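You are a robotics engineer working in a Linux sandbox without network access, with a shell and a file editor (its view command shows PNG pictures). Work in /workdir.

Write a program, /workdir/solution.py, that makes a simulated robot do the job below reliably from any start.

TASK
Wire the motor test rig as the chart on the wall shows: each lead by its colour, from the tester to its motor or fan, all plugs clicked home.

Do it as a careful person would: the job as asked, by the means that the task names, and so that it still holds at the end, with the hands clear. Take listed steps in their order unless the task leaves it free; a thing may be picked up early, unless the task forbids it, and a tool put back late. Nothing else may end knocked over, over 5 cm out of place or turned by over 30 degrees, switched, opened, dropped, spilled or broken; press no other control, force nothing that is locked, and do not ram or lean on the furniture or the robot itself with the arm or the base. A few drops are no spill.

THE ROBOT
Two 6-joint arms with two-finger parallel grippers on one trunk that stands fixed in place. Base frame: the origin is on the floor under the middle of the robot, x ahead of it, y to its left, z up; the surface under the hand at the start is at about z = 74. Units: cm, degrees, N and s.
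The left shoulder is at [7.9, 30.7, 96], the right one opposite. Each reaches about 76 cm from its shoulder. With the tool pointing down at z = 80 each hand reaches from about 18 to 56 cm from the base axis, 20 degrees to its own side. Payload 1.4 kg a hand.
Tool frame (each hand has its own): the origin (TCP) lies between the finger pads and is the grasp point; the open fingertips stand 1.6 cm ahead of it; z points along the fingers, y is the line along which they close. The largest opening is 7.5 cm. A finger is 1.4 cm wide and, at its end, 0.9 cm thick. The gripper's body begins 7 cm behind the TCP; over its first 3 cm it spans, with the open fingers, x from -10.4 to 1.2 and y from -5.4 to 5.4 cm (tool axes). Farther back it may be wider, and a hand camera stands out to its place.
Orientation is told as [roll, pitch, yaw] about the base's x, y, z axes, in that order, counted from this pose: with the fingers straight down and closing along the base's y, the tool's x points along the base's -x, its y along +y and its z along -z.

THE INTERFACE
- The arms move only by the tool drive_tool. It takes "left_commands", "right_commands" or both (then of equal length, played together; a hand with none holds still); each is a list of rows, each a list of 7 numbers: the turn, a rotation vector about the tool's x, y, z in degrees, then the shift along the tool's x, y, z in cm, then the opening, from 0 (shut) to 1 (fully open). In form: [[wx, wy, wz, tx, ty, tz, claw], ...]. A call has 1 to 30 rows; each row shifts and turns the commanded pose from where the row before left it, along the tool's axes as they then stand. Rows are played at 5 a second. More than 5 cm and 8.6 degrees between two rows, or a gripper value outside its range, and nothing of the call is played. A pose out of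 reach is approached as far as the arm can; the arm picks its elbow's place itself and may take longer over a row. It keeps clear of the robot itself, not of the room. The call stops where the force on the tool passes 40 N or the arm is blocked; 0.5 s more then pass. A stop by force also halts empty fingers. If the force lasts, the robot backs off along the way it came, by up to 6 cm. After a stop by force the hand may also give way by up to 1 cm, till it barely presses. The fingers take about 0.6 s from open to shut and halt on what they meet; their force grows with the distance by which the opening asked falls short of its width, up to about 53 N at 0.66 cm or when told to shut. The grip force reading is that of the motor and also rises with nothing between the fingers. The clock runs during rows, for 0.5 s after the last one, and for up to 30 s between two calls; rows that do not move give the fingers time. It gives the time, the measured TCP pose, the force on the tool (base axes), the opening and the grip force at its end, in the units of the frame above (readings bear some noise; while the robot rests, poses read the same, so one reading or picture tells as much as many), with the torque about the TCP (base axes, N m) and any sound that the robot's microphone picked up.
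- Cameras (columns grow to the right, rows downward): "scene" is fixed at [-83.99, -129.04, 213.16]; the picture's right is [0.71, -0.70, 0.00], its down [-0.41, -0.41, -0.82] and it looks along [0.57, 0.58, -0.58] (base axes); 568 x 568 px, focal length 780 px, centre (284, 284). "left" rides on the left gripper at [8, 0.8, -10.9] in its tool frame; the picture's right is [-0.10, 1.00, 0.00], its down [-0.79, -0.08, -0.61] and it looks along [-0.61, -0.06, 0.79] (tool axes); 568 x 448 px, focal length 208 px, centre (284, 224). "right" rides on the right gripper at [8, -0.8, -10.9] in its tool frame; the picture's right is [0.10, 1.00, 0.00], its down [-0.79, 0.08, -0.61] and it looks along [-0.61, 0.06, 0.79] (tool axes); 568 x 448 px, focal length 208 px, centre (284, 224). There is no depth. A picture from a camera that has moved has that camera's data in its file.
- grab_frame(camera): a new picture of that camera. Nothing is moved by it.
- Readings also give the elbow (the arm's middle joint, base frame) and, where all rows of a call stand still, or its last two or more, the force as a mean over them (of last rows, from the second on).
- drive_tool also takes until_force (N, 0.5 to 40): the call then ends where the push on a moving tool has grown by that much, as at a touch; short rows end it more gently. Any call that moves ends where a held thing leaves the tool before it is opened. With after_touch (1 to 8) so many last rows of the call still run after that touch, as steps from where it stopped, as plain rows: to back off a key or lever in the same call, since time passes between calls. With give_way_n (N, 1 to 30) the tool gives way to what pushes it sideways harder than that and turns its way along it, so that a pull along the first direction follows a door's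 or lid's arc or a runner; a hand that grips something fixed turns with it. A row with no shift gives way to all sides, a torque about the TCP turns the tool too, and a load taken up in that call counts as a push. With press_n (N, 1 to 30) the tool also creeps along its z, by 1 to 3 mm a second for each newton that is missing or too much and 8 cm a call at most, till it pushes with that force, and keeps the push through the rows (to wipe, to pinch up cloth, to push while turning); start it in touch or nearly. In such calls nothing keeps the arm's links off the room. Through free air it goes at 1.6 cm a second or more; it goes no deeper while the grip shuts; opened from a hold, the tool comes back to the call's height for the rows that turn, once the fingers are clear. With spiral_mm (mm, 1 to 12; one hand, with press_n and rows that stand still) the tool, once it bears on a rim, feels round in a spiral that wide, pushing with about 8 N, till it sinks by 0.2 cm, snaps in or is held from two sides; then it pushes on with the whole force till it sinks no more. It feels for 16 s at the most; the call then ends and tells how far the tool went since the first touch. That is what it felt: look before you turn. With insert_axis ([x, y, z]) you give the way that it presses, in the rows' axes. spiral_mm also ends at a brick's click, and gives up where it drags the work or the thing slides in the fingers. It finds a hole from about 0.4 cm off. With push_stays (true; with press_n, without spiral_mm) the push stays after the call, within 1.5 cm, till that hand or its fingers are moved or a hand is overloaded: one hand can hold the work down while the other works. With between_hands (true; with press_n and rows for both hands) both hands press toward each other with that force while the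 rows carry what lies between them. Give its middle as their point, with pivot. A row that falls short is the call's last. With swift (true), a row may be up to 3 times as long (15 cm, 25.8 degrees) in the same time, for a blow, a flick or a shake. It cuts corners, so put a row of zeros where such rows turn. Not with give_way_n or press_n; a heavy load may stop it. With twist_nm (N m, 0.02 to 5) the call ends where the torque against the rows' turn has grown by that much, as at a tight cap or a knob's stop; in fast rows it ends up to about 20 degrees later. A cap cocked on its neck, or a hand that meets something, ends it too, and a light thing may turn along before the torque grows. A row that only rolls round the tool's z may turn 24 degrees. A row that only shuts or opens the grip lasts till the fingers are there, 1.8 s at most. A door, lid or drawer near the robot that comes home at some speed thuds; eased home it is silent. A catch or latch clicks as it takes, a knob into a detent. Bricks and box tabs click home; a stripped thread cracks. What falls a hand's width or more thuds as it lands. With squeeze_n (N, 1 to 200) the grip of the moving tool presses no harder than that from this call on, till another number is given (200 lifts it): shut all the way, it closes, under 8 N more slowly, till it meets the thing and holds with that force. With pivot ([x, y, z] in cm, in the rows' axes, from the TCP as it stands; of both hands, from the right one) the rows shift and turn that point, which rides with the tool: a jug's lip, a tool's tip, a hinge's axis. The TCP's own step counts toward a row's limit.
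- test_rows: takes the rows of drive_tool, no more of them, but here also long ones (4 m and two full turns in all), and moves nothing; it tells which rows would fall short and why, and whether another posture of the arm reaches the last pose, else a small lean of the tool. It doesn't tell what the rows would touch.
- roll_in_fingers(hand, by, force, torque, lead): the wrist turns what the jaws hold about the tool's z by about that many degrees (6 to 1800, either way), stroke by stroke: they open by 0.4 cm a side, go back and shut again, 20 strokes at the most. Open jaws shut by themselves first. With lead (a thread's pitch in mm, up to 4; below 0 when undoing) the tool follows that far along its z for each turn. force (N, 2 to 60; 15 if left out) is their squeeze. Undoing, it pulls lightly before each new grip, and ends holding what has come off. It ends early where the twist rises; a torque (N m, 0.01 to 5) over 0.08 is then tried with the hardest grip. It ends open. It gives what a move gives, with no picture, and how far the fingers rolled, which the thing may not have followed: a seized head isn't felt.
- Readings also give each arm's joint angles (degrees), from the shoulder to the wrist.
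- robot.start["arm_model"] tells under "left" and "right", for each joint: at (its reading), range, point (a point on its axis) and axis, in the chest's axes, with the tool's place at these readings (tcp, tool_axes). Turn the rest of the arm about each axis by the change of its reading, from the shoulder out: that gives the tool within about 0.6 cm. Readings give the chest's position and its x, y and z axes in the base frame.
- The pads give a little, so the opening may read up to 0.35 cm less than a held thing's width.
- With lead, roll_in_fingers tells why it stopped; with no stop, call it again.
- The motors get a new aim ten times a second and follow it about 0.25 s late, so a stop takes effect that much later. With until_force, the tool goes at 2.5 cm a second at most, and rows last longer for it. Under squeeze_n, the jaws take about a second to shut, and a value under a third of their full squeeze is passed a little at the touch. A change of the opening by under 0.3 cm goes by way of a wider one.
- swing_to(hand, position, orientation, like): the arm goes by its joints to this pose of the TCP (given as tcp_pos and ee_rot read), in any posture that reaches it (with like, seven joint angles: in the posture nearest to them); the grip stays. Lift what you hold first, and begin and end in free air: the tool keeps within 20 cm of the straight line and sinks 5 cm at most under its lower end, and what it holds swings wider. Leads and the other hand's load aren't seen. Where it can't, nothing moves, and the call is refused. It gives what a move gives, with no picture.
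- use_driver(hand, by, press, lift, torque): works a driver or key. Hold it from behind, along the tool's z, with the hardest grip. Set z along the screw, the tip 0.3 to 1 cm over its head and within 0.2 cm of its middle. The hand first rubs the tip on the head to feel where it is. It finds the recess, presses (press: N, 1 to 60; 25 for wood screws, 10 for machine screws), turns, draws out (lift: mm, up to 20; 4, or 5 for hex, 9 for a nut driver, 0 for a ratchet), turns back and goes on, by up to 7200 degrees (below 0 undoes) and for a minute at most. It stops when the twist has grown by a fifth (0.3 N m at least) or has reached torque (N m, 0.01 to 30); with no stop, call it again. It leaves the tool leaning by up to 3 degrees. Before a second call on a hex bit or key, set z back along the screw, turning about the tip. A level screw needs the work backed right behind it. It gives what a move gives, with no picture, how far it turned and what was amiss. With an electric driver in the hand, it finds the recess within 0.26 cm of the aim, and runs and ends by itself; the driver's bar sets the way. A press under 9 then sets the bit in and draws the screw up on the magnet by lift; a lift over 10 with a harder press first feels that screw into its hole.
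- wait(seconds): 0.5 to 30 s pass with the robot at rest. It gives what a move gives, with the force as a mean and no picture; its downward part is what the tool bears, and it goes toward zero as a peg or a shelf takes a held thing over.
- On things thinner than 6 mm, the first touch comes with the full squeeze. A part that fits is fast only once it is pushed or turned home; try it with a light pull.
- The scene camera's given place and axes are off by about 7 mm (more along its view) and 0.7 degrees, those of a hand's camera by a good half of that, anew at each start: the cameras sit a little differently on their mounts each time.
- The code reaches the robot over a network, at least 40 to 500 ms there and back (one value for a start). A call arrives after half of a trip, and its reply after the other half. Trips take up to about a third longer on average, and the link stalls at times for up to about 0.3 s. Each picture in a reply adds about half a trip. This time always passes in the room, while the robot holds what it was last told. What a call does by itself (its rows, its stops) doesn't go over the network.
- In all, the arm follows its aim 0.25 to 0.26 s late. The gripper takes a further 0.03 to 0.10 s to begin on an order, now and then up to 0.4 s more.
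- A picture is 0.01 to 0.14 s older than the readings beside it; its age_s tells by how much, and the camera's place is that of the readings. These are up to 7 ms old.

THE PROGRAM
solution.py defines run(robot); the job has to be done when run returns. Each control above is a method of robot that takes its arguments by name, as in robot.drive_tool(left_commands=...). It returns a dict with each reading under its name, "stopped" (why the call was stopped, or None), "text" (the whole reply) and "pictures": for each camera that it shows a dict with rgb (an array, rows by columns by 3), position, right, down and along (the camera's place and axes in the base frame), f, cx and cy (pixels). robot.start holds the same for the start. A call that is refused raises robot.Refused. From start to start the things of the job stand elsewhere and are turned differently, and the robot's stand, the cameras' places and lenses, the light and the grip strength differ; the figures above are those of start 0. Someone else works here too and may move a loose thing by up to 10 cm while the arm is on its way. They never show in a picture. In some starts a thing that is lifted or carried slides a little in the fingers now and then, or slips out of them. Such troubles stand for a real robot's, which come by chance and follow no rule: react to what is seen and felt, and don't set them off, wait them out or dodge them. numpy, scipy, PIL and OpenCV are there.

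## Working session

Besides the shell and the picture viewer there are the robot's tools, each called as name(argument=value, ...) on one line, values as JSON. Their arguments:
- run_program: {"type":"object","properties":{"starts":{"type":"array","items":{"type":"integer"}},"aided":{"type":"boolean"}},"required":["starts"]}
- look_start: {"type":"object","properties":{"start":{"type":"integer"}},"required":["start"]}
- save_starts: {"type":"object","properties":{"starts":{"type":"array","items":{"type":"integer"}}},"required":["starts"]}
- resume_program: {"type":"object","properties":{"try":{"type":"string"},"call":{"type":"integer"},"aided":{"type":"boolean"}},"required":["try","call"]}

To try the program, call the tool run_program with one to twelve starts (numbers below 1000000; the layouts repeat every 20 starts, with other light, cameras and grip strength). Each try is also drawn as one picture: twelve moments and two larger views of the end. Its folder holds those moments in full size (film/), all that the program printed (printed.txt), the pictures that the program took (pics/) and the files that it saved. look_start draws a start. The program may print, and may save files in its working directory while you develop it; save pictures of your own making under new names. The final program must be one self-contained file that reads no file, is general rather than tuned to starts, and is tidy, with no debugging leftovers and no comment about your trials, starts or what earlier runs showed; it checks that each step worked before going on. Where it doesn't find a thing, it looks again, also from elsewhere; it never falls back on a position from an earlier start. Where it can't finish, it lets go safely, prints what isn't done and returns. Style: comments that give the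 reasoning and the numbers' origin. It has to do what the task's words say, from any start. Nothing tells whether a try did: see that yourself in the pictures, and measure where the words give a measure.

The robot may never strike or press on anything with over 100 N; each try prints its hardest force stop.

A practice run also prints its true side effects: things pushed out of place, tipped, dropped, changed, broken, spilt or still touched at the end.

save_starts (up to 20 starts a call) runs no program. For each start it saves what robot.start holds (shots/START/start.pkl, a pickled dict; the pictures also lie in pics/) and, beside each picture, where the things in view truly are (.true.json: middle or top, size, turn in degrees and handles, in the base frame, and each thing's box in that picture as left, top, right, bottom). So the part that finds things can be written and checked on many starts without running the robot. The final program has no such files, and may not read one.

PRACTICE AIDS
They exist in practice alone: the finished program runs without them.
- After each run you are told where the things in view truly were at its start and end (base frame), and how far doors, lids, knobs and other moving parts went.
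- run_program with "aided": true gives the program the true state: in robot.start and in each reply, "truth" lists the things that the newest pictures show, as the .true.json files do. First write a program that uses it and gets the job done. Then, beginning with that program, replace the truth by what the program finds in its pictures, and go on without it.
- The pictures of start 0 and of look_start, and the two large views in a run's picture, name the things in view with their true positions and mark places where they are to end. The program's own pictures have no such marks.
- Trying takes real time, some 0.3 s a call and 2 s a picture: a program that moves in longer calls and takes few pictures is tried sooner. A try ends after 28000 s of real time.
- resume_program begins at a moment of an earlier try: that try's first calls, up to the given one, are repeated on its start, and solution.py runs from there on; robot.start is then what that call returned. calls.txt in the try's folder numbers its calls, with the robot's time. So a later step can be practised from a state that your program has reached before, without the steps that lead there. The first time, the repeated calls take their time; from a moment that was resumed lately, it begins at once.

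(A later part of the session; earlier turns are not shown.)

```bash
cd /workdir; cat src/b_arm.py; cat src/dev.py; cat mk.sh
```

```text
# --------------------------------------------------------------------------
# The arms
# --------------------------------------------------------------------------


class Chain:
    """An arm's six joints, from robot.start["arm_model"]."""

    def __init__(self, model, chest):
        self.used = [k for k, axis in enumerate(model["axis"]) if any(axis)]
        self.at, self.limits, axes, self.points = (np.array(model[key], float)[self.used]
                                                   for key in ("at", "range", "axis", "point"))
        self.axes = axes / np.linalg.norm(axes, axis=1, keepdims=True)
        self.chest = chest
        self.tool = pose(model["tcp"])
        self.tool[:3, :3] = Rotation.from_matrix(np.array(model["tool_axes"]).T).as_matrix()

    def forward(self, angles):
        """The tool's pose, and how it shifts and turns for a degree of each joint."""
        T, axes, points = self.chest, [], []
        for axis, point, turn in zip(self.axes, self.points, angles - self.at):
            axes.append(T[:3, :3] @ axis)
            points.append(apply(T, point))
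            step = from_step(np.r_[0, 0, 0, axis * turn])
            step[:3, 3] = point - step[:3, :3] @ point
            T = T @ step
        T = T @ self.tool
        return T, np.hstack([np.radians(np.cross(axes, T[:3, 3] - np.array(points))), axes]).T

    def inverse(self, T, angles=None):
        """The joint angles that come closest to T, and the miss that is left. The search starts
        at `angles`, or in the usual posture: turned toward T, elbow up, wrist straight."""
        if angles is None:
            dx, dy, _ = T[:3, 3] - apply(self.chest, self.points[0])
            toward = np.degrees(np.arctan2(dy, dx))
            angles = np.array([toward, 30, 110, 20, 90, wrap(toward - heading(T @ pose(yaw=90)) + 90)])
        for _ in range(30):
            now, J = self.forward(angles)
            miss = np.r_[T[:3, 3] - now[:3, 3], to_step(T @ inv(now))[3:]]
            if np.abs(miss).max() < 1e-5:
                break
            step = np.linalg.solve(J.T @ J + 1e-4 * np.eye(6), J.T @ miss)
            angles = angles + step * min(1, 15 / np.abs(step).max())
        return angles, np.linalg.norm(miss)


class Estimate:
    """A Kalman filter for what stands between the readings and the rig: the rig's place
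    (x, y, z, yaw in the base frame) and, for each arm, the six joints' zero errors and a
    remainder at the tool (sag, play) that holds only near where it was seen."""

    RIG, RIG_SPREAD = (50.0, 0.0, 78.0, 0.0), (6.0, 6.0, 0.3, 8.0)  # just ahead, on the bench
    JOINT_SPREAD = (1.0, 1.5, 1.5, 3.0, 2.0, 3.0)  # adds up to the "2 to 6 degrees" at the tool
    LOCAL_SPREAD = np.array([0.15] * 3 + [0.35] * 3)
    LOCAL_RANGE = 25.0  # cm (or twice as many degrees) of travel in which the remainder changes

    def __init__(self):
        self.x = np.r_[self.RIG, np.zeros(24)]
        self.P = np.diag(np.r_[self.RIG_SPREAD, np.tile(np.r_[self.JOINT_SPREAD, self.LOCAL_SPREAD], 2)] ** 2)

    @staticmethod
    def joints(arm):
        return slice(4 + 12 * arm.index, 10 + 12 * arm.index)

    @staticmethod
    def local(arm):
        return slice(10 + 12 * arm.index, 16 + 12 * arm.index)

    @property
    def rig(self):
        return pose(self.x[:3], yaw=self.x[3])

    def tool(self, arm, angles, x=None):
        """The true tool pose in the rig frame when the joints read `angles`."""
        x = self.x if x is None else x
        return (inv(pose(x[:3], yaw=x[3])) @ arm.chain.forward(angles + x[self.joints(arm)])[0]
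                @ from_step(x[self.local(arm)]))

    def angles(self, arm, tool):
        """The joint readings at which the tool truly has this pose, and the miss."""
        angles, miss = arm.chain.inverse(self.rig @ tool @ inv(from_step(self.x[self.local(arm)])))
        return angles - self.x[self.joints(arm)], miss

    def forget(self, arm, travel):
        keep, part = np.exp(-travel / self.LOCAL_RANGE), self.local(arm)
        self.x[part] *= keep
        self.P[part] *= keep
        self.P[:, part] *= keep
        self.P[part, part] += np.diag(self.LOCAL_SPREAD ** 2) * (1 - keep ** 2)

    def learn(self, arm, angles, view, filled, starts):
        """Locates the view and takes that in. Tells whether it worked."""
        expected = view.cam
        _, J = jacobian(lambda x: to_step(inv(expected) @ self.tool(arm, angles, x) @ arm.mount), self.x)
        spread = J @ self.P @ J.T
        doubt = np.sqrt(np.trace(spread[:3, :3])) + 0.4 * np.sqrt(np.trace(spread[3:, 3:]))  # cm at the rig
        best = None
        for start in starts:
            view.cam = expected
            result = locate(view, spread, float(np.clip(2 * doubt, 1.0, 7.0)), filled, J[:, :4] @ start)
            if result and (best is None or result[2] > best[2]):
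                best = result
                if best[2] >= 10:
                    break
        view.located = best is not None and best[2] >= (6 if doubt > 2 else 3)
        view.cam = expected
        if view.located:
            step, left, _ = best
            view.cam = expected @ from_step(step)
            gain = self.P @ J.T @ np.linalg.inv(spread)
            change = gain @ step
            for _ in range(3):  # the first corrections are too large for one linear step
                change += gain @ (step - to_step(inv(expected) @ self.tool(arm, angles, self.x + change) @ arm.mount))
            self.x = self.x + change
            self.P = self.P - gain @ (spread - left) @ gain.T
        return view.located


class Setback(Exception):
    """A step didn't work; the job goes on from a new look."""


class Arm:
    """One arm with its camera. Poses are true poses in the rig frame unless named "read"."""

    YIELD = np.array([0.72] * 3 + [5.7] * 3)  # degrees per N m: the wrist's motors are much the softer

    def __init__(self, robot, side, estimate):
        self.robot, self.side, self.estimate = robot, side, estimate
        self.index, self.outward = (0, 1) if side == "left" else (1, -1)
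        start = robot.start
        chest = pose(start["chest position"])
        chest[:3, :3] = Rotation.from_matrix(np.array(start["chest axes"]).T).as_matrix()
        self.chain = Chain(start["arm_model"][side], chest)
        self.heard = Counter()
        self.take(start)
        self.command = self.seen_from = self.read
        self.claw = 1.0
        self.given_mount = self.mount = inv(self.read) @ self.camera_of(start["pictures"][side])
        self.calibrated = self.adrift = False
        self.correction = np.eye(4)  # by which the last look moved the tool's estimate

    @staticmethod
    def camera_of(picture):
        T = pose(picture["position"])
        T[:3, :3] = Rotation.from_matrix(np.array([picture[key] for key in ("right", "down", "along")]).T).as_matrix()
        return T

    def listen(self, reply):
        """Counts a latch taking ("snap") and one being pulled open ("pop")."""
        self.heard.update(word for word in ("snap", "pop") if word in str(reply.get("heard")))
        return reply

    def take(self, reply):
        self.listen(reply)
        self.width = reply[self.side + "_width"]
        self.bearing = reply[self.side + "_wrist_force"][2]  # N upward; friction alone gives up to 5
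        self.posture = reply[self.side + "_joint angles"]
        self.angles = np.array(self.posture, float)[self.chain.used]
        self.set_read(pose(reply[self.side + "_tcp_pos"], *reply[self.side + "_ee_rot"]) @ DOWN)

    def set_read(self, read):
        self.read = read
        self.angles, _ = self.chain.inverse(read, self.angles)  # finer than the joints' own readings

    @property
    def tool(self):
        return self.estimate.tool(self, self.angles)

    def read_for(self, tool):
        angles, miss = self.estimate.angles(self, tool)
        return self.chain.forward(angles)[0] if miss < 0.01 else self.estimate.rig @ tool

    def strain(self, *tools):
        """0 for poses well within reach, up to 1 near a joint's limit or with the arm
        stretched (where the hand can't be steered finely), and infinite beyond."""
        worst = 0
        for tool in tools:
            angles, miss = self.estimate.angles(self, tool)
            room = np.minimum(angles - self.chain.limits[:, 0], self.chain.limits[:, 1] - angles)
            room[2] = min(room[2], angles[2] - 35)  # under 35 degrees the elbow is nearly straight
            if miss > 0.01 or room.min() < 3:
                return np.inf
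            worst = max(worst, ramp(room.min(), 18, 3))
        return worst

    def aloft(self, held, place):
        """The tool's pose that holds a plug as high as `place`, with its lead hanging over that place,
        or None. The higher and farther off, the more the hand has to lean and to point away from
        the shoulder. The cable leaves the plug backward and comes down some 5.5 cm behind it."""
        dx, dy, _ = place - apply(inv(self.estimate.rig) @ self.chain.chest, self.chain.points[0])
        for share, lean in ((0.3, 55), (0.6, 60), (1, 70)):
            T = pose(pitch=-lean, yaw=share * np.degrees(np.arctan2(dy, dx))) @ DOWN @ held
            T[:3, 3] = place + 5.5 * T[:3, 0] * (1, 1, 0)
            if self.strain(T @ inv(held)) < 0.8:
                return T @ inv(held)
        return None

    def rows(self, goals, step, turn):
        """Rows from the commanded pose along straight lines through these read poses."""
        rows, start = [], self.command
        for goal in goals:
            rotation, shift = to_step(inv(start) @ goal)[3:], goal[:3, 3] - start[:3, 3]
            count = int(max(1, np.ceil(np.linalg.norm(shift) / step), np.ceil(np.linalg.norm(rotation) / turn)))
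            for _ in range(count):
                row = np.r_[shift / count @ start[:3, :3], rotation / count]
                rows.append([*row[3:].tolist(), *row[:3].tolist(), self.claw])
                start = start @ from_step(row)
        return rows

    def can_go(self, *goals):
        """Whether the arm gets through these poses without meeting the robot or a limit."""
        rows = self.rows([self.read_for(goal) for goal in goals], 30, 60)
        reply = self.listen(self.robot.test_rows(**{self.side + "_commands": rows}))
        return "fall short" not in reply["text"]

    def drive(self, rows, **options):
        """Plays rows and keeps track of the commanded pose. Tells whether all went through."""
        for first in range(0, len(rows), 30):
            part = rows[first:first + 30]
            reply = self.robot.drive_tool(**{self.side + "_commands": part}, **options)
            self.take(reply)
            for row in part:
                self.command = self.command @ from_step(row[3:6] + row[:3])
            if reply["stopped"] or "out of reach" in reply["text"] or "measured one" in reply["text"]:
                self.command, self.adrift = self.read, True
                return False
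        return True

    def go_read(self, *goals, step=3.0, turn=6.0, **options):
        return self.drive(self.rows(goals, step, turn), **options)

    def go(self, *goals, **options):
        return self.go_read(*map(self.read_for, goals), **options)

    def station(self, place):
        """Goes to a place (x, y, z, lean) in free air, given in the base frame for the left arm;
        the right one mirrors it. After a stop the commanded pose is only roughly known, and a
        move by the joints sets it anew."""
        x, y, z, lean = place
        goal = pose((x, y * self.outward, z), pitch=-lean) @ DOWN
        if self.go_read(goal, step=4.0, turn=8.0) and self.adrift:
            try:
                self.take(self.robot.swing_to(hand=self.side, position=goal[:3, 3].tolist(), orientation=[0, -lean, 0],
                                              like=self.posture))
                self.adrift = False
            except self.robot.Refused:
                pass

    def nudge(self, goal, **options):
        """Moves the command by what the tool is short of the goal, which makes up for friction."""
        return self.go_read(self.command @ inv(self.read) @ self.read_for(goal), step=1.0, **options)

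    def rest(self, seconds):
        self.take(self.robot.wait(seconds=seconds))

    def grip(self, opening):
        self.claw = opening / OPENING
        self.drive([[0, 0, 0, 0, 0, 0, self.claw]])

    def braced(self, tool, point, force):
        """The read pose to ask for so that the tool stays at `tool` while it pushes toward the
        sockets with `force` at `point`: each joint is asked beyond by as much as it will yield."""
        angles, _ = self.estimate.angles(self, tool)
        _, J = self.chain.forward(angles)
        turn = self.estimate.rig[:3, :3]
        push, lever = turn[:, 0] * force, turn @ (point - tool[:3, 3])
        torques = (np.degrees(J[:3].T @ push) + J[3:].T @ np.cross(lever, push)) / 100  # N m
        return self.chain.forward(angles + self.YIELD * torques)[0]

    def press(self, way, home, point):
        """Slides through the poses `way`, then pushes toward `home` ever harder, till a latch is
        heard (it takes 6 to 14 N) or the hand tips, as it does on a flat face. Tells whether it was."""
        lag, before = self.command @ inv(self.read), self.heard["snap"]
        going = self.go_read(*(lag @ self.read_for(T) for T in way), step=0.15)
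        for force in (3, 6, 10, 14, 18):
            if going and self.heard["snap"] == before and np.linalg.norm(to_step(inv(home) @ self.tool)[3:]) < 3:
                going = self.go_read(lag @ self.braced(home, point, force), step=0.3, turn=1.0)
        self.go_read(lag @ self.read_for(home), step=0.6, turn=2.0)
        return self.heard["snap"] > before

    def picture(self):
        return self.listen(self.robot.grab_frame(camera=self.side))["pictures"][self.side]

    def calibrate(self):
        """Finds the camera's true mount from the fully open fingers."""
        self.rest(0.5)
        picture = self.picture()
        self.given_mount = inv(self.read) @ self.camera_of(picture)
        mount = find_mount(View(picture, self.given_mount), -self.outward)
        self.calibrated = mount is not None
        self.mount = mount if self.calibrated else self.given_mount

    def look(self, filled=(), held=None, starts=((0, 0, 0, 0),)):
        """A new view, located by the rig's labels where they show."""
        picture = self.picture()
        self.set_read(self.camera_of(picture) @ inv(self.given_mount))
        before, moved = self.tool, to_step(inv(self.seen_from) @ self.read)
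        self.estimate.forget(self, 0.5 + np.linalg.norm(moved[:3]) + np.linalg.norm(moved[3:]) / 2)
        self.seen_from = self.read
        tool = self.tool
        view = View(picture, tool @ self.mount)
        for side in (1, -1):
            view.cover(apply(tool, (np.array(FINGER_HULL) + (0, self.width / 2, 0)) * (1, side, 1)))
        view.cover(apply(tool, PALM_HULL))
        if held is not None:
            view.cover(apply(tool @ held, PLUG_CORNERS))
        self.estimate.learn(self, self.angles, view, filled, starts)
        self.correction = self.tool @ inv(before)
        return view


# ---- development only ----
import pickle, time, traceback
np.set_printoptions(suppress=True, linewidth=200, precision=2, legacy='1.25')
LOG = []
import builtins
DEV = []
def print(*a, **k):
    line = ' '.join(map(str, a)); DEV.append(line)
    if not line.startswith((' ', '#')): builtins.print(line)
class Spy:
    def __init__(s, robot): s.r = robot; s.start = robot.start; s.Refused = robot.Refused; s.n = 0; s.truth = robot.start.get('truth'); s.t=0; s.said=set()
    def __getattr__(s, name):
        f = getattr(s.r, name)
        def call(**kw):
            s.n += 1
            r = f(**kw)
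            if r.get('truth') and name == 'grab_frame': s.truth = r['truth']
            s.t = r.get('t', s.t)
            extra = [l for l in r['text'].split('\n') if not l.startswith(('left_', 'right_', 'chest', 't:', 'taken', 'left joints allow', 'right joints allow', 'every row', ' stops so', 'stops so', 'force stops')) and 'stops so far' not in l[:30] and l not in s.said]; s.said |= {l for l in extra if 'hardest' in l}
            if extra: print('   #%d' % s.n, 'TEST' * (name == 'test_rows'), ' | '.join(extra)[:110 if name == 'test_rows' else 330])
            LOG.append(dict(n=s.n, name=name, kw=kw, r={k: v for k, v in r.items() if k != 'pictures'}))
            return r
        return call
def show(T): return '%s %s' % (T[:3, 3].round(2), Rotation.from_matrix(T[:3, :3]).as_euler('xyz', degrees=True).round(1))
JOB = [None]
def tp(colour, near):
    job = JOB[0]; robot = job.arms[0].robot
    c = [(np.linalg.norm(apply(inv(job.estimate.rig), t['centre']) - near), t) for t in robot.truth or [] if t['name'] == colour + ' plug']
    if not c: return ''
    t = min(c, key=lambda a: a[0])[1]
    return 'TRUE %s yaw %.0f tilt %s' % (t['centre'], t['yaw'] + 90 - job.estimate.x[3], t.get('tilt'))
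def fmt(a):
    if isinstance(a, Grasp): return '<%s %s lean %s back %.1f turn %s>' % (a.arm.side, fmt(a.plug), a.lean, a.back, a.turn)
    if isinstance(a, Plug): return '%s %s s%.2f' % (a.colour, show(a.T), a.score)
    if isinstance(a, Arm): return a.side
    if isinstance(a, View): return ''
    if isinstance(a, np.ndarray) and a.shape == (4, 4): return show(a)
    if isinstance(a, list): return '[%d]' % len(a) if a and isinstance(a[0], View) else '[' + ', '.join(map(fmt, a)) + ']'
    return str(a)
def trace(cls, name, before=False, after=None):
    f = getattr(cls, name)
    def g(self, *a, **k):
        robot = JOB[0].arms[0].robot
        if before: print('#%d t%.0f %s' % (robot.n, robot.t, name), *map(fmt, a))
        r = f(self, *a, **k)
        if after: print('  #%d %s ->' % (robot.n, name), after(self, r, *a))
        return r
    setattr(cls, name, g)
_look = Arm.look
def look(self, *a, **k):
    before = self.tool
    v = _look(self, *a, **k)
    LOG[-1].update(side=self.side, cam=v.cam, tool=self.tool, mount=self.mount, width=self.width, x=self.estimate.x.copy(), located=v.located, filled=set(a[0]) if a else set(), held=a[1] if len(a) > 1 else None)
    d = to_step(inv(before) @ self.tool); R = before[:3, :3]
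    if not v.located or np.abs(d[:3]).max() > .35: print('   #%d look %s %s tool' % (self.robot.n, self.side[0], 'ok' if v.located else 'NOT LOCATED'), show(self.tool @ DOWN), 'corr', R @ d[:3], (R @ d[3:]).round(1))
    return v
Arm.look = look
_follow = follow_plug
def follow_plug(view, plug, spread):
    r = _follow(view, plug, spread); a = JOB[0].active
    LOG[-1].update(prior=plug.T, colour=plug.colour, found=r and r.T)
    print('   #%d follow' % a.robot.n, fmt(r), r and 'share %.2f rel %s' % (colour_share(view, r.colour, r.T), apply(inv(level(r.T)), a.tool[:3, 3])), tp(plug.colour, plug.place))
    return r
GR = hold(PLUGGING_LEAN, PLUGGING_BACK, LOW)
trace(Job, 'begin', after=lambda s, r: (s.chart, s.estimate.x[:4]))
def short(p): return '%s(%.0f,%.0f,%.0f%s s%.1f)' % (p.colour[0], *p.place[:2], heading(p.T), ' SIDE' * bool(p.on_side), p.score)
def surveyed(s, r, cs, most):
    b = s.bench; n = s.arms[0].robot.n
    if b.views:
        im = np.zeros(b.PLACES.shape[:2] + (3,), np.uint8); im[b.seen] = 50
        for c, col in zip(COLOURS, [(0, 0, 255), (0, 200, 0), (255, 60, 60), (0, 255, 255), (255, 255, 255)]):
            im[b.masks[c] > 0] = col
            for p in s.loose[c]: cv2.polylines(im, [np.array(b.cells(apply(p.T, [(-1.1, -.8, 0), (1.1, -.8, 0), (1.9, 0, 0), (1.1, .8, 0), (-1.1, .8, 0)]))[::-1], np.int32).T.copy()], True, col, 2)
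        cv2.imwrite('map_%03d.png' % n, im[::-1, ::-1])
    return '%d views ' % len(b.views) + ' '.join(short(p) for c in cs for p in s.loose[c])
trace(Job, 'survey', after=surveyed)
_first = first_move
def first_move(leads, done, caught, under, middle):
    t = time.process_time(); r = _first(leads, done, caught, under, middle)
    print('  #%d plan ->' % JOB[0].arms[0].robot.n, r, 'caught', ' '.join(a[0] + b[0] + '_' * ((a, b) in under) for a, b in sorted(caught)), 'awkward', ''.join(c[0] for c in leads if leads[c].awkward), '%.0fs' % (time.process_time() - t))
    return r
def listed(name):
    f = getattr(Job, name)
    def g(self, *a):
        ways = sorted(f(self, *a), key=lambda w: w[0])
        print('   ways', name[8:], ' | '.join('%.1f %s y%.0f l%s %s' % (c, g.arm.side[0], g.plug.place[1], g.lean, ''.join(map(str, goal))[:8] if name == 'ways_to_plug' else '') for c, g, _, goal in ways[:4] if c < 50))
        return ways
    setattr(Job, name, g)
listed('ways_to_plug'); listed('ways_to_hoist'); listed('ways_to_shift')
trace(Job, 'hoist', True); trace(Job, 'plug_in', True); trace(Job, 'shift', True); trace(Job, 'tug', True, lambda s, r, g, p: g.arm.width); trace(Job, 'inspect', True)
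trace(Job, 'pick', after=lambda s, r, g: 'held %s width %s' % (show(hold(g.lean, g.back, LOW) @ s.held[1]), g.arm.width))
trace(Job, 'arc', after=lambda s, r, *a: r and 'top %.0f end %s' % (max(T[2, 3] for T in r), show(r[-1])))
trace(Job, 'check_hold', after=lambda s, r, a, h: 'held %s plug %s %s' % (show(GR @ s.held[1]), show(a.tool @ s.held[1]), tp(s.held[0], (a.tool @ s.held[1])[:3, 3])))
trace(Arm, 'press', after=lambda a, r, *_: '%s tip %s' % (r, JOB[0].held and apply(a.tool @ JOB[0].held[1], (TIP, 0, 0))))
def seat_info(s, r, view, socket):
    colour, home = s.chart[socket[1]], at_socket(socket, -NOSE[0])
    return socket, r, view.located, [(round(T[0, 3] - home[0, 3], 2), round(f, 2), round(float(colour_share(view, colour, T)), 2)) for T, f in (fit_plug(view, home, [0.6, 0.1, 0.05, 1, 1, 2], (x, 0, 0, 0, 0, 0)) for x in (0, -0.5))]
trace(Job, 'seated', after=seat_info)
trace(Arm, 'calibrate', after=lambda s, r: (s.calibrated, to_step(inv(s.given_mount) @ s.mount)))
_init = Job.__init__
def init(self, robot): JOB[0] = self; _init(self, robot)
Job.__init__ = init
_run = run
def run(robot):
    t = time.time()
    try: _run(Spy(robot))
    finally:
        pickle.dump(LOG, open('log.pkl', 'wb')); print('rig', JOB[0].estimate.x[:4], 'real %.0f cpu %.0f' % (time.time() - t, time.process_time())); open('dev.txt', 'w').write('\n'.join(DEV) + '\n')
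#!/bin/bash
cd /workdir
if [ "$1" = final ]; then cat src/a_vision.py src/b_arm.py src/c_job.py > solution.py; else cat src/a_vision.py src/b_arm.py src/c_job.py src/dev.py $1 > solution.py; fi
python3 -m pyflakes solution.py 2>/dev/null; python3 -c "import solution"
```

```bash
cd /workdir; sed -n 245,462p src/c_job.py
```

```text
            return
        other = self.arms[1 - arm.index]
        self.rise(other)
        other.station(PARKED)
        self.active = arm
        for place in ((32, 14, 96, 10), (30, 28, 92, 0), (34, 4, 90, 0)):
            if not arm.calibrated:
                arm.claw = 1.0
                arm.station(place)
                arm.calibrate()

    def begin(self):
        """Finds the rig and reads the chart."""
        guesses = [(dx, 0, 0, yaw) for yaw in (0, -8, 8) for dx in (0, -4, 4)]
        found = False
        for arm, place in itertools.product(self.arms[::-1], FIRST_LOOKS):
            self.use(arm)
            arm.station(place)
            view = arm.look(starts=guesses[:1] if found else guesses)
            found |= view.located
            self.chart = (read_chart(view) if view.located else None) or {}
            if self.chart:
                return
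        raise Setback("the chart couldn't be read" if found else "the rig wasn't found")

    def survey(self, colours, most):
        """Looks from up to `most` places, till all loose plugs of these leads are seen from near."""
        expected = {colour: [plug.place for plug in self.loose[colour]] for colour in colours}
        lookouts, views = list(itertools.product(self.arms, LOOKOUTS)), []
        self.loose.update({colour: [] for colour in colours})

        def wanted(colour):
            good = [plug for plug in self.loose[colour]
                    if plug.score > 0.2 and min(abs(view.eye[1] - plug.place[1]) for view in views) < 17]
            return len(good) < len(self.open_sockets(colour))

        def effort(lookout):
            arm, place = lookout
            y = apply(inv(self.estimate.rig), (place[0], place[1] * arm.outward, 0))[1]
            off = [abs(y - last[1]) for colour in filter(wanted, colours)
                   for last in [plug.place for plug in self.loose[colour]] or expected[colour]]
            again = sum(max(0, 14 - abs(view.eye[1] - y)) for view in views)
            return 2.5 * LOOKOUTS.index(place) + np.mean(off or [0]) + again + 6 * (arm is not self.active)

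        while len(views) < most and any(map(wanted, colours)):
            arm, place = min(lookouts, key=effort)
            lookouts.remove((arm, place))
            self.use(arm)
            self.rise(arm)
            arm.claw = 1.0
            arm.station(place)
            views.append(arm.look(self.filled))
            for colour in filter(wanted, colours):
                # Two views place the same plug up to 2.5 cm apart; only one view can show two that touch.
                old, new = self.loose[colour], [plug for plug in self.find(views[-1], colour) if plug.score > 0.1]
                self.loose[colour] = max((plugs[:len(self.open_sockets(colour))] for plugs in (distinct(old + new, 2.5), old, new)),
                                         key=lambda plugs: sum(map(score, plugs)))
        self.bench = Bench(views, sum(self.loose.values(), []), self.bench)

    def find(self, view, colour, near=None):
        """The loose plugs of a lead in a view; one that is in its socket isn't taken for them."""
        seated = [at_socket(socket, -NOSE[0]) for socket in self.filled]
        return [plug for plug in find_plugs(view, colour, len(self.open_sockets(colour)), near)
                if not any(PLUG_ROOM.hides(apply(inv(T), [plug.place]), apply(inv(T), view.eye))[0] for T in seated)]

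    # ---- choosing

    def blocked(self, tool):
        """Whether the hand would touch the rig or the robot's own frame."""
        x, _, z = apply(self.estimate.rig @ tool, HAND_POINTS).T
        return meets_rig(tool, self.filled) or ((x < ROBOT_FRONT) & (z < 88)).any()

    def pluggable(self, plug):
        return (abs(plug.T[2, 1]) < 0.4 and -CLEAR_DIP < dip(plug.T) < 28 and abs(heading(plug.T)) < 110
                and not self.blocked(Grasp.for_plugging(None, plug).tool(plug.T)))

    @property
    def middle(self):
        """The y at which the robot's middle meets the row of loose plugs."""
        return apply(inv(self.estimate.rig), (self.estimate.x[0] - 8, 0, 0))[1]

    def plan(self):
        """The next lead and where it is to go, or None if there is nothing left to try."""
        leads, done, outlines = {}, [], {}
        for colour in COLOURS:
            plugs, lane = self.loose[colour], sorted(SOCKETS[socket][0] for socket in self.sockets(colour))
            if not self.open_sockets(colour) or self.setbacks[colour] >= PATIENCE:
                done.append(lane)
                continue
            ys = [plug.place[1] for plug in plugs] or [T[1, 3] for T in self.bench.cable(colour)] or lane
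            begun = len(self.open_sockets(colour)) == 1
            leads[colour] = Lead((min(ys), max(ys)), lane, begun,
                                 sum(map(self.pluggable, plugs)) < len(self.open_sockets(colour)),
                                 self.laid.count(colour), 0.6 * max(0, self.setbacks[colour] - 2) + 4 * (not begun))
            if plugs and not begun:
                outlines[colour] = outline(plugs)
        # Leads that cross from the outset may be woven; one that was laid anew lies on top.
        layer = Counter({colour: k + 1 for k, colour in enumerate(self.laid)})
        caught = {(a, b) for a, b in itertools.permutations(outlines, 2)
                  if layer[a] <= layer[b] and cv2.intersectConvexConvex(outlines[a], outlines[b])[0] > 1}
        stacked = self.bench.stacked()
        under = {(a, b) for a, b in caught if layer[a] < layer[b] or (b, a) in stacked}
        return first_move(leads, done, caught, under, self.middle)

    def grasp_cost(self, grasp):
        tool = grasp.tool(grasp.plug.T)
        if self.blocked(tool):
            return np.inf
        tried = sum(1.2 + 1.2 * (abs(old.lean - grasp.lean) < 5)
                    for old in self.failed if np.linalg.norm(old.tool(old.plug.T)[:3, 3] - tool[:3, 3]) < 2)
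        return (self.effort(grasp.arm, tool, shifted(tool, (0, 0, HOVER))) + tried + 0.2 * (grasp.arm is not self.active)
                + grasp.hindrance(self.bench, {self.chart[socket[1]] for socket in self.filled}))

    def effort(self, arm, *tools):
        """The arm's strain, and more where it works across the robot's middle: stretched out, it is softer."""
        return arm.strain(*tools) + 0.7 * ramp(arm.outward * (self.middle - tools[0][1, 3]), ACROSS / 3, ACROSS)

    def ways_to_plug(self, colour):
        """(cost, grasp, action, goal) for each plug that one arm could take straight to a socket."""
        plugs, sockets = self.loose[colour], self.open_sockets(colour)
        for arm, plug, socket in itertools.product(self.arms, filter(self.pluggable, plugs), sockets):
            grasp, goal = Grasp.for_plugging(arm, plug), at_socket(socket, -NOSE[0] - 1)
            cost = self.grasp_cost(grasp) + self.effort(arm, grasp.tool(goal))
            if len(plugs) == 2:
                # The other plug lies still unless it is dragged or this one passes over it, which
                # twists the lead. The loop lies flat if the left plug goes to the left socket.
                y, partner = plug.place[1], self.other_end(plug)
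                its_goal = sum(SOCKETS[other][0] for other in sockets) - goal[1, 3]
                cost += (0.1 * max(0, np.linalg.norm(partner - goal[:3, 3]) - SLACK)
                         + 5 * passes(y, goal[1, 3], partner[1])
                         + 0.4 * ((partner[1] - y) * (its_goal - goal[1, 3]) < 0)
                         + 0.6 * (min(partner[1], its_goal) < self.middle - ACROSS
                                  and max(partner[1], its_goal) > self.middle + ACROSS))
            yield cost, grasp, self.plug_in, socket

    def ways_to_hoist(self, colour, aim):
        """The same for lifting a whole lead by one plug and laying it down round y = `aim`."""
        for arm, plug, lean in itertools.product(self.arms, self.loose[colour], LEANS):
            grasp = Grasp.from_above(arm, plug, lean)
            cost = self.grasp_cost(grasp)
            if cost < np.inf and self.hoisting(grasp, aim):
                # The plug in the hand is laid more exactly, so it should be the one toward the lanes.
                yield (cost + (40 - lean) / 100 + 0.8 * plug.on_side + abs(heading(plug.T)) / 300
                       + 0.3 * (self.curl(plug) * aim < 0), grasp, self.hoist, aim)

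    def curl(self, plug):
        """1 if the lead's U lies to this plug's left, -1 if to its right."""
        rest = ([other.place for other in self.loose[plug.colour] if other is not plug]
                or [T[:3, 3] for T in self.bench.cable(plug.colour)] or [plug.place])
        return 1 if apply(inv(level(plug.T)), np.mean(rest, 0))[1] > 0 else -1

    def hoisting(self, grasp, aim):
        """The tool's way for a hoist, or None: up over the lead, so that it is drawn out of
        any other like a thread; across; then down and away from the side that it curls to, so that
        the hanging plug is set on its nose and topples with its tail toward the robot."""
        arm, plug, side = grasp.arm, grasp.plug, self.curl(grasp.plug)
        x = max(plug.place[0] - 6, ROBOT_FRONT + 8 - self.estimate.x[0])
        y = plug.place[1] + 3 * side
        y = arm.outward * max(arm.outward * y, arm.outward * self.middle - ACROSS / 2)
        lands = aim + side * (APART / 2 + 1.5)  # toppling, the plug comes back by that much
        held = inv(hold(grasp.lean, grasp.back, HIGH))
        way = [arm.aloft(held, place) for place in ((x, y, HANG - 14), (x, y, HANG), (-13, lands, HANG),
                                                    (LANDS_X, lands, HANG), (LANDS_X - 9, lands - 8 * side, HANG - 15))]
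        return None if any(T is None for T in way) else way

    def ways_to_shift(self, plug):
        """The same for laying one plug where it can be taken better, a little nearer its socket."""
        y, partner = plug.place[1], self.other_end(plug)[1]
        lane = [SOCKETS[socket][0] for socket in self.open_sockets(plug.colour)]
        aim = y + np.clip(min(lane, key=lambda end: abs(end - y)) - y, -8, 8)
        if len(lane) == 2 and passes(y, aim + 5 * np.sign(aim - y), partner):
            aim = y
        for arm, turn, lean, ahead in itertools.product(self.arms, (0, 180), LEANS, (0, 0.6, -0.6)):
            grasp = Grasp.from_above(arm, plug, lean, turn, ahead)
            cost = self.grasp_cost(grasp)
            if cost < np.inf:
                there = grasp._replace(turn=0).tool(pose((-10, aim, LYING_Z)))
                yield (2.5 + cost + min(arm.strain(there), 2.5) + 0.3 * abs(ahead) + abs(lean - 25) / 100 + turn / 180
                       + abs(wrap(heading(plug.T) + turn)) / 300 - 0.4 * (not self.pluggable(plug)),
                       grasp, self.shift, aim)

    def ways_to_tug(self, colour, plugs):
        """The same for drawing a plug out by its cable, best from 6 cm behind it."""
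        others = [other for other in COLOURS if other != colour]
        anchors = [at_socket(socket, 0)[:3, 3] for socket in self.filled]
        for T in self.bench.cable(colour):
            place = T[:3, 3]
            # Within 7 cm of a socket a cable is in the air.
            if any(np.linalg.norm(place - anchor) < 7 for anchor in anchors):
                continue
            plug = min(plugs, key=lambda plug: np.linalg.norm(plug.place - place), default=None)
            away = T[:3, 0] * np.sign(T[:3, 0] @ (place - plug.place) if plug else -14 - place[0])
            cost = 5.5 + (abs(np.linalg.norm(plug.place - place) - 6) / 5 if plug else 1)
            cost += 15 * self.bench.taken(grid(T, (-1, 2), (-1.6, 1.6), (0, 0)), others)
            for arm, lean in itertools.product(self.arms, (30, 10, -10)):
                grasp = Grasp.from_above(arm, Plug(colour, shifted(T, (0, 0, LYING_Z - place[2])), 0), lean)
                pull = next((pull * away for pull in (7, 5, 3)
                             if not self.blocked(shifted(grasp.tool(grasp.plug.T), pull * away))), None)
                if pull is not None:
                    yield cost + self.grasp_cost(grasp) + (7 - np.linalg.norm(pull)) / 5, grasp, self.tug, pull

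    def landing(self, arm, aim):
        """Poses for the held plug over a clear spot near y = `aim`, the best first: facing the
        rig, where it can be taken for plugging."""
        (colour, held), anchor = self.held, self.anchor
        here = arm.tool @ held
        others = [other for other in COLOURS if other != colour]
        plugs = [plug.place for plugs in self.loose.values() for plug in plugs]
        spots = []
        for x, y in itertools.product(np.arange(-4, -21, -1.6), np.arange(MAT_Y[0] - 2, MAT_Y[1] + 7, 1.3)):
            room = grid(pose((x, y, LYING_Z)), (-3, 1.6), (-2.4, 2.4), (0, 0))
            cost = (abs(y - aim) / 4 + abs(x + 8) / 8 + 10 * self.bench.taken(room, others)
                    + 1.5 * (not self.bench.seen[self.bench.cells(room)].all())
                    + sum(4 * ramp(np.hypot((x - px) / 1.5, y - py), 4.5, 2.5) for px, py, _ in plugs)
                    + max(0, np.hypot(x - anchor[0], y - anchor[1]) - SPAN + 3) + 1.5 * passes(aim, y, anchor[1])
                    + sum(x > -11 and abs(y - SOCKETS[socket][0]) < 4 for socket in self.filled))
            spots += [(cost + abs(yaw) / 60, pose((x, y, LYING_Z), yaw=yaw))
                      for yaw in (0, 30, -30, 60, -60, 100, -100, 140, -140) if cost < 12]
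```

```bash
cd /workdir; sed -n 1,420p src/a_vision.py
```

```text
import heapq
import itertools
from collections import Counter, namedtuple
from functools import lru_cache

import cv2
import numpy as np
from scipy import ndimage
from scipy.spatial import ConvexHull
from scipy.spatial.transform import Rotation

# --------------------------------------------------------------------------
# Poses: 4 x 4 matrices, cm and degrees. "Rig frame": the origin is the middle
# of the tester's Z socket, x goes into the sockets, y to the left, z up.
# --------------------------------------------------------------------------


def pose(xyz=(0, 0, 0), roll=0.0, pitch=0.0, yaw=0.0):
    T = np.eye(4)
    T[:3, :3] = Rotation.from_euler("xyz", [roll, pitch, yaw], degrees=True).as_matrix()
    T[:3, 3] = xyz
    return T


def from_step(step):
    """The pose for a shift (cm) and a rotation vector (degrees)."""
    T = np.eye(4)
    T[:3, :3] = cv2.Rodrigues(np.radians(np.asarray(step[3:], float)))[0]
    T[:3, 3] = step[:3]
    return T


def to_step(T):
    return np.r_[T[:3, 3], Rotation.from_matrix(T[:3, :3]).as_rotvec(degrees=True)]


def inv(T):
    out = np.eye(4)
    out[:3, :3] = T[:3, :3].T
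    out[:3, 3] = -T[:3, 3] @ T[:3, :3]
    return out


def apply(T, points):
    return np.asarray(points, float) @ T[:3, :3].T + T[:3, 3]


def shifted(T, xyz):
    return pose(xyz) @ T


def heading(T):
    return np.degrees(np.arctan2(T[1, 0], T[0, 0]))


def level(T):
    return pose(T[:3, 3], yaw=heading(T))


def dip(T):
    """By how many degrees the x axis points down."""
    return -np.degrees(np.arcsin(np.clip(T[2, 0], -1, 1)))


def wrap(degrees):
    return (degrees + 180) % 360 - 180


def jacobian(function, x, h=1e-3):
    at = function(x)
    return at, np.array([(function(x + d) - at) / h for d in np.eye(len(x)) * h]).T


def ramp(value, zero, one):
    return np.clip((value - zero) / (one - zero), 0, 1)


DOWN = pose(pitch=180)  # the tool's axes at ee_rot = [0, 0, 0]

# --------------------------------------------------------------------------
# The things of the job
# --------------------------------------------------------------------------

CHANNELS = ("X", "Y", "Z", "E", "FAN")  # the chart's rows, from the top
COLOURS = ("red", "green", "blue", "yellow", "white")

# The rig is one rigid unit. All ten sockets lie in its front plane (x = 0) at
# one height; these are their y, and the cap height of the label over each.
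SOCKETS = {
    ("tester", "X"): (7.41, 1.60), ("tester", "Y"): (3.70, 1.60), ("tester", "Z"): (0.0, 1.60),
    ("tester", "E"): (-3.70, 1.60), ("tester", "FAN"): (-7.41, 1.06),
    ("load", "X"): (22.24, 1.79), ("load", "Y"): (14.78, 1.79), ("load", "Z"): (-14.76, 1.86),
    ("load", "E"): (-21.31, 1.86), ("load", "FAN"): (-27.87, 1.41),
}
LABEL_Z = 2.26  # the labels' middle over the sockets' middle
MAT_Z = -4.05   # the mat that the leads lie on
RIG_TOP = 3.7   # the top of the tester and of the motors' plates
WALL_X = 18.0   # the wall with the chart; only the scale of the chart's picture depends on it

# A plug, in its own frame (x toward the nose, origin in the body's middle).
BODY = (2.2, 1.6, 1.2)
NOSE = (0.8, 1.1, 0.6)
BOOT = 0.9      # the black cone behind the body
CABLE = 0.4     # thickness

# The labels' bold sans letters as outlines, in hundredths of their height.
GLYPHS = {
    "X": [[(74, 0), (49, 40), (23, 0), (1, 0), (36, 53), (4, 100), (26, 100), (49, 65), (71, 100),
           (93, 100), (62, 53), (96, 0)]],
    "Y": [[(59, 41), (59, 0), (38, 0), (38, 41), (2, 100), (24, 100), (48, 58), (73, 100), (95, 100)]],
    "Z": [[(85, 0), (4, 0), (4, 15), (58, 84), (10, 84), (10, 100), (82, 100), (82, 85), (28, 16), (85, 16)]],
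    "E": [[(10, 0), (10, 100), (88, 100), (88, 84), (31, 84), (31, 59), (84, 59), (84, 43), (31, 43),
           (31, 16), (91, 16), (91, 0)]],
    "FAN": [[(31, 84), (31, 53), (82, 53), (82, 37), (31, 37), (31, 0), (10, 0), (10, 100), (83, 100), (83, 84)],
            [(161, 0), (152, 26), (114, 26), (105, 0), (84, 0), (121, 100), (146, 100), (182, 0)],
            [(133, 85), (119, 41), (148, 41)],
            [(256, 0), (214, 75), (214, 0), (195, 0), (195, 100), (219, 100), (262, 25), (262, 100),
             (281, 100), (281, 0)]],
}

# The right hand's open fingers as its camera sees their outline (tool frame);
# the left hand is its mirror image.
FINGER_OUTLINE = [
    [(0.65, 6.21, -5.99), (0.61, 3.68, 1.33)],
    [(0.45, 3.75, 1.46), (-0.72, 3.70, 1.28), (-4.30, 3.91, -2.72)],
    [(0.34, -6.20, -6.78), (0.47, -6.11, -4.98), (0.53, -4.47, -1.20), (0.47, -4.02, 1.58)],
    [(0.32, -3.75, 1.67), (-1.01, -3.70, 0.99), (-3.83, -3.84, -2.34)],
]
# A hull round one finger (y counted outward from its pad) and round the palm.
FINGER_HULL = [(0.55, 0, 1.7), (-0.9, 0, 1.5), (0.55, 0.35, 1.7), (-0.9, 0.35, 1.5), (0.6, 2.45, -4.9),
               (1.0, 0, -6.8), (-8.0, 0, -6.8), (1.0, 2.6, -6.8), (-8.0, 2.6, -6.8)]
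PALM_HULL = list(itertools.product((-10.4, 1.3), (-5.6, 5.6), (-14.0, -6.4)))
OPENING = 7.5


class Solid:
    """A convex body: its corners, faces and edges."""

    def __init__(self, corners, creased=True):
        self.corners = np.array(corners, float)
        hull = ConvexHull(self.corners)
        self.faces = hull.equations
        self.creased = creased
        self.edges = [(*np.delete(triangle, k), i, j)
                      for i, (triangle, neighbours) in enumerate(zip(hull.simplices, hull.neighbors))
                      for k, j in enumerate(neighbours)
                      if j > i and self.faces[i, :3] @ self.faces[j, :3] < 0.9999]

    def hides(self, points, eye):
        a = points @ self.faces[:, :3].T + self.faces[:, 3]
        b = self.faces[:, :3] @ eye + self.faces[:, 3]
        t = a / np.where(abs(a - b) < 1e-9, 1e-9, a - b)
        return np.where(a > b, t, 0).max(1).clip(0) < np.where(a < b, t, 1).min(1).clip(None, 1) - 1e-4


def block(x0, x1, width, height):
    return Solid(list(itertools.product((x0, x1), (-width / 2, width / 2), (-height / 2, height / 2))))


def cone(x0, r0, x1, r1):
    return Solid([(x, r * np.cos(a), r * np.sin(a)) for x, r in ((x0, r0), (x1, r1))
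                  for a in np.arange(12) * np.pi / 6], creased=False)


HALF = BODY[0] / 2
TIP = HALF + NOSE[0]
LYING_Z = MAT_Z + BODY[2] / 2
# The body's rounded edges draw its outline in, most where it meets its own shadow.
PLUG_PARTS = (block(-HALF + 0.01, HALF - 0.01, BODY[1] - 0.03, BODY[2] - 0.1),
              block(HALF, TIP, NOSE[1], NOSE[2]),
              cone(-HALF, 0.37, -HALF - BOOT, 0.26))
PLUG_CORNERS = np.vstack([part.corners for part in PLUG_PARTS])
PLUG_ROOM = block(-HALF - 0.15, TIP + 0.15, BODY[1] + 0.3, BODY[2] + 0.3)
CABLE_START = cone(-HALF - BOOT, 0.3, -HALF - BOOT - 3, 0.5)  # widens, as the cable may bend

# --------------------------------------------------------------------------
# Pictures
# --------------------------------------------------------------------------


class View:
    """A hand camera's picture and that camera's pose `cam` in the rig frame."""

    def __init__(self, picture, cam):
        self.rgb = np.asarray(picture["rgb"])
        self.f = picture["f"]
        self.centre = np.array([picture["cx"], picture["cy"]]) - 0.5
        self.cam = cam
        self.grey = self.rgb.astype(np.float32).mean(2)
        # The root evens out the contrast of edges in light and in shade.
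        self.even = np.sqrt(self.rgb.astype(np.float32) * 255)
        self.free = np.ones(self.grey.shape, np.uint8)  # 0 where the hand is in the way
        self.located = False
        self._likeness = None

    @property
    def eye(self):
        return self.cam[:3, 3]

    def depth(self, points):
        return (np.asarray(points) - self.eye) @ self.cam[:3, 2]

    def pixels(self, points, cam=None):
        cam = self.cam if cam is None else cam
        c = (np.asarray(points) - cam[:3, 3]) @ cam[:3, :3]
        return c[..., :2] / np.maximum(c[..., 2:], 1e-2) * self.f + self.centre

    def inside(self, uv, margin=2):
        h, w = self.grey.shape
        return (uv > margin).all(-1) & (uv < (w - 1 - margin, h - 1 - margin)).all(-1)

    def on_plane(self, uv, axis, level, cam=None):
        """Where the rays through these pixels meet the plane point[axis] = level."""
        cam = self.cam if cam is None else cam
        uv = np.asarray(uv, float)
        rays = np.concatenate([(uv - self.centre) / self.f, np.ones(uv.shape[:-1] + (1,))], -1) @ cam[:3, :3].T
        along = rays[..., axis:axis + 1]
        return cam[:3, 3] + rays * (level - cam[axis, 3]) / np.where(abs(along) < 1e-6, 1e-6, along)

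    def cover(self, points, margin=2):
        hull = cv2.convexHull(self.pixels(points).round().astype(np.int32))
        cv2.fillConvexPoly(self.free, hull, 0)
        cv2.polylines(self.free, [hull], True, 0, 2 * margin)

    def sample(self, image, uv, how=cv2.INTER_CUBIC):
        uv = np.clip(uv, -1e4, 1e4).astype(np.float32)
        return cv2.remap(image, uv[..., 0], uv[..., 1], how, borderMode=cv2.BORDER_REPLICATE)

    def front_patch(self, middle, shape, pitch):
        """A square-on picture of the rig's front plane, and which of it is seen."""
        y, z = np.meshgrid(middle[1] - (np.arange(shape[1]) - (shape[1] - 1) / 2) * pitch,
                           middle[2] - (np.arange(shape[0]) - (shape[0] - 1) / 2) * pitch)
        uv = self.pixels(np.stack([0 * y, y, z], -1))
        return self.sample(self.grey, uv), self.inside(uv) & (self.sample(self.free, uv, cv2.INTER_NEAREST) > 0)

    def front_pixel_size(self, middle):
        spans = self.pixels(middle + np.array([[0, 0.1, 0], [0, 0, 0.1]])) - self.pixels(middle)
        return 0.1 / np.sqrt(abs(np.linalg.det(spans)) + 1e-6)

    @property
    def likeness(self):
        """For each lead colour, and for "dark", how much each pixel looks like it (0 to 1).

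        Colours go by ratios of channels, which shade leaves alone; the limits lie between
        the leads' dyes and the nearest other thing (the wooden board, the blue-grey mat).
        White and dark go by the brightness against the surroundings."""
        if self._likeness is None:
            rgb = self.rgb.astype(np.float32) + 4
            r, g, b = cv2.split(rgb)
            low, high = rgb.min(2), rgb.max(2)

            def around(a):
                small = cv2.resize(a, None, fx=0.25, fy=0.25, interpolation=cv2.INTER_AREA)
                return cv2.resize(cv2.medianBlur(small.clip(1, 255).astype(np.uint8), 25), a.shape[::-1])

            self._likeness = {
                "red": ramp(1 - np.maximum(g, b) / r, 0.4, 0.6),
                "green": ramp(1 - np.maximum(r, b) / g, 0.1, 0.25),
                "blue": ramp(1 - np.maximum(r, g) / b, 0.24, 0.4),
                "yellow": ramp(1 - b / np.minimum(r, g), 0.42, 0.65) * ramp(g / r, 0.55, 0.65),
                "white": ramp(low / around(low), 1.15, 1.5) * ramp(low / high, 0.6, 0.7),
                "dark": ramp(high / around(high), 0.75, 0.5),
            }
        return self._likeness


def robust_fit(misses, start, spread, weights, scale, group=1):
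    """Least squares with a prior (zero mean, covariance `spread`) in which misses beyond
    `scale` count less and less. Gives the result, its covariance and each miss's weight."""
    x, prior = np.array(start, float), np.linalg.inv(spread)
    trust = np.ones(len(weights))
    for round_ in range(5):
        r, J = jacobian(misses, x)
        if round_:
            trust = np.repeat(1 / (1 + (r.reshape(-1, group) ** 2).sum(1) / scale ** 2), group)
        w = weights * trust
        information = J.T @ (J * w[:, None]) + prior
        x -= np.linalg.solve(information, J.T @ (w * r) + prior @ x)
    return x, np.linalg.inv(information), trust[::group]


def find_edges(view, ends, reach):
    """For short lines in the picture, the nearest strong edge within `reach` pixels across
    each: a point on it, the line's normal and how clear the edge is (0 to 1)."""
    along = ends[:, 1] - ends[:, 0]
    normal = along[:, ::-1] * [1, -1] / np.linalg.norm(along, axis=1, keepdims=True)
    across = np.arange(-reach - 1, reach + 1.01, 0.5)
    uv = (ends[:, None, None, 0] + np.linspace(0, 1, 5)[:, None, None] * along[:, None, None]
          + across[:, None] * normal[:, None, None])
    profile = view.sample(view.even, uv.reshape(-1, len(across), 2)).reshape(len(ends), 5, -1, 3).mean(1)
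    slope = np.linalg.norm(profile[:, 2:] - profile[:, :-2], axis=2)
    across, mid = across[2:-2], slope[:, 1:-1]
    score = ((mid >= slope[:, :-2]) & (mid >= slope[:, 2:])) * np.sqrt(mid) * np.exp(-0.5 * (across / reach) ** 2)
    k, i = score.argmax(1), np.arange(len(ends))
    a, b, c = slope[i, k], slope[i, k + 1], slope[i, k + 2]
    offset = np.clip(across[k] + 0.25 * (a - c) / np.minimum(a - 2 * b + c, -1e-6), -reach, reach)
    clear = b / (b + 8) * (score.max(1) > 0) * view.inside(ends.mean(1))  # 8: a few times the grain
    return ends.mean(1) + normal * offset[:, None], normal, clear


def split(a, b, count):
    """An edge in `count` pieces, without its ends, where other edges blur in."""
    t = np.linspace(0.08, 0.92, count + 1)[:, None]
    points = np.asarray(a) * (1 - t) + np.asarray(b) * t
    return np.stack([points[:-1], points[1:]], 1)


# --------------------------------------------------------------------------
# Where the camera is: on the hand (by the fingers), to the rig (by the labels)
# --------------------------------------------------------------------------


def find_mount(view, mirror):
    """The camera's true pose in the tool frame from the open fingers' outline, or None.
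    Here view.cam is the given pose in the tool frame."""
    given = view.cam
    lines = [np.array(line) * [1, mirror, 1] for line in FINGER_OUTLINE]
    pieces = np.vstack([split(a, b, max(2, int(np.linalg.norm(view.pixels(a) - view.pixels(b)) / 7)))
                        for line in lines for a, b in zip(line, line[1:])])
    middles = pieces.mean(1)
    along = np.diff(view.pixels(pieces), axis=1)[:, 0]
    normal = along[:, ::-1] * [1, -1] / np.linalg.norm(along, axis=1, keepdims=True)
    smooth = cv2.GaussianBlur(view.even.mean(2), (0, 0), 1.2)
    slopes = np.dstack([cv2.Sobel(smooth, -1, 1, 0), cv2.Sobel(smooth, -1, 0, 1)]) / 8
    # The mount is off by some 4 mm: try shifts up to three times that.
    shifts = np.array(list(itertools.product(np.arange(-1.2, 1.21, 0.08), repeat=3)))
    found = view.sample(slopes, view.pixels(middles - shifts[:, None]), cv2.INTER_LINEAR)
    best = shifts[np.minimum(abs((found * normal).sum(2)), 6).mean(1).argmax()]
    x = np.r_[best @ given[:3, :3], 0, 0, 0]
    for reach in (3, 2, 1.5):
        uv, normal, clear = find_edges(view, view.pixels(pieces, given @ from_step(x)), reach)
        x, _, trust = robust_fit(lambda s: ((view.pixels(middles, given @ from_step(s)) - uv) * normal).sum(1),
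                                 x, np.diag([0.35] * 3 + [0.3] * 3) ** 2, clear / 0.5 ** 2, 0.8)
    return given @ from_step(x) if (clear * trust).mean() > 0.35 else None


PRINT_PITCH = 0.06  # cm per pixel of the drawn labels, about what the camera resolves close up


def rectangle(width, height):
    return np.array([(-1, -1), (1, -1), (1, 1), (-1, 1)]) * (width / 2, height / 2)


def outlines(socket, part):
    """What is printed at a socket, about the middle of that part: its "label", its "mouth"
    (a light frame on the dark tester, a dark slot on the light plates) or "both"."""
    if part == "mouth":
        return [rectangle(1.23, 0.72)] + ([rectangle(1.35, 0.84)] if socket[0] == "tester" else [])
    if part == "label":
        strokes = [np.array(stroke, float) for stroke in GLYPHS[socket[1]]]
        middle = (np.vstack(strokes).min(0) + np.vstack(strokes).max(0)) / 2
        return [(stroke - middle) / 100 * SOCKETS[socket][1] for stroke in strokes]
    return ([o + (0, LABEL_Z - PART_Z["both"]) for o in outlines(socket, "label")]
            + [o - (0, PART_Z["both"]) for o in outlines(socket, "mouth")])


PART_Z = {"mouth": 0.0, "label": LABEL_Z, "both": 1.3}


@lru_cache(maxsize=None)
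def drawing(socket, part, blur):
    shapes = outlines(socket, part)
    half = np.abs(np.vstack(shapes)).max(0) + 0.33
    if part == "both":
        half[0] = max(half[0], 1.6)
    w, h = (2 * np.round(half / PRINT_PITCH / 2).astype(int) * 2 + 1).tolist()
    fine = np.zeros((6 * h, 6 * w), np.uint8)
    cv2.fillPoly(fine, [np.round((s * (1, -1) / PRINT_PITCH * 6 + (3 * w - 0.5, 3 * h - 0.5)) * 16).astype(np.int32)
                        for s in shapes], 255, shift=4)
    ink = cv2.resize(fine.astype(np.float32) / 255, (w, h), interpolation=cv2.INTER_AREA)
    return cv2.GaussianBlur(ink, (0, 0), blur / PRINT_PITCH) * (1 if socket[0] == "tester" else -1)


def print_at(view, socket, part, softness):
    """A part's middle, the size of a pixel there and its drawing, blurred to match."""
    middle = np.array([0, SOCKETS[socket][0], PART_Z[part]])
    if view.depth(middle) < 4 or not view.inside(view.pixels(middle)):
        return None
    size = view.front_pixel_size(middle)
    return middle, size, drawing(socket, part, round(float(np.clip(softness * size, 0.03, 0.3)), 2))


def rough_marks(view, reach):
    """Each label's best match within `reach` cm of where it is expected, as
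    (pixel, true place, weight), without those that disagree with most others."""
    found = []
    for socket in SOCKETS:
        seen = print_at(view, socket, "both", 0.9)
        if seen is None:
            continue
        middle, _, model = seen
        model, pitch = model[::2, ::2], 2 * PRINT_PITCH
        n = int(reach / pitch)
        patch, _ = view.front_patch(middle, np.add(model.shape, 2 * n), pitch)
        _, match, _, (j, i) = cv2.minMaxLoc(cv2.matchTemplate(patch, model, cv2.TM_CCOEFF_NORMED))
        if match > 0.6:
            found.append((middle, np.array([0, n - j, n - i]) * pitch))
    # A wrong camera pose shifts the labels by an amount that changes evenly along the rig.
    agreed = []
    for (m0, d0), (m1, d1) in itertools.combinations(found, 2):
        slope = (d1 - d0) / (m1[1] - m0[1])
        fits = [(m, d) for m, d in found if np.linalg.norm(d0 + slope * (m[1] - m0[1]) - d) < 0.4 + 0.15 * reach]
        if np.linalg.norm(slope) < 0.1 + 0.03 * reach and len(fits) > len(agreed):
            agreed = fits
    return [(view.pixels(m + d), m, np.eye(2) / 0.15) for m, d in agreed]


def exact_marks(view, filled):
    """The same to a fraction of a pixel, for each label and empty socket: the patch is
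    explained by the drawing, its slopes (the shift), its blur and an uneven light."""
    marks = []
    for socket, part in itertools.product(SOCKETS, ("label", "mouth")):
        seen = None if part == "mouth" and socket in filled else print_at(view, socket, part, 0.65)
        if seen is None:
            continue
        middle, size, model = seen
        patch, ok = view.front_patch(middle, model.shape, PRINT_PITCH)
        if ok.mean() < 0.3 or model[ok].std() < 0.5 * model.std():
            continue
        down, right = np.gradient(model, PRINT_PITCH)
```

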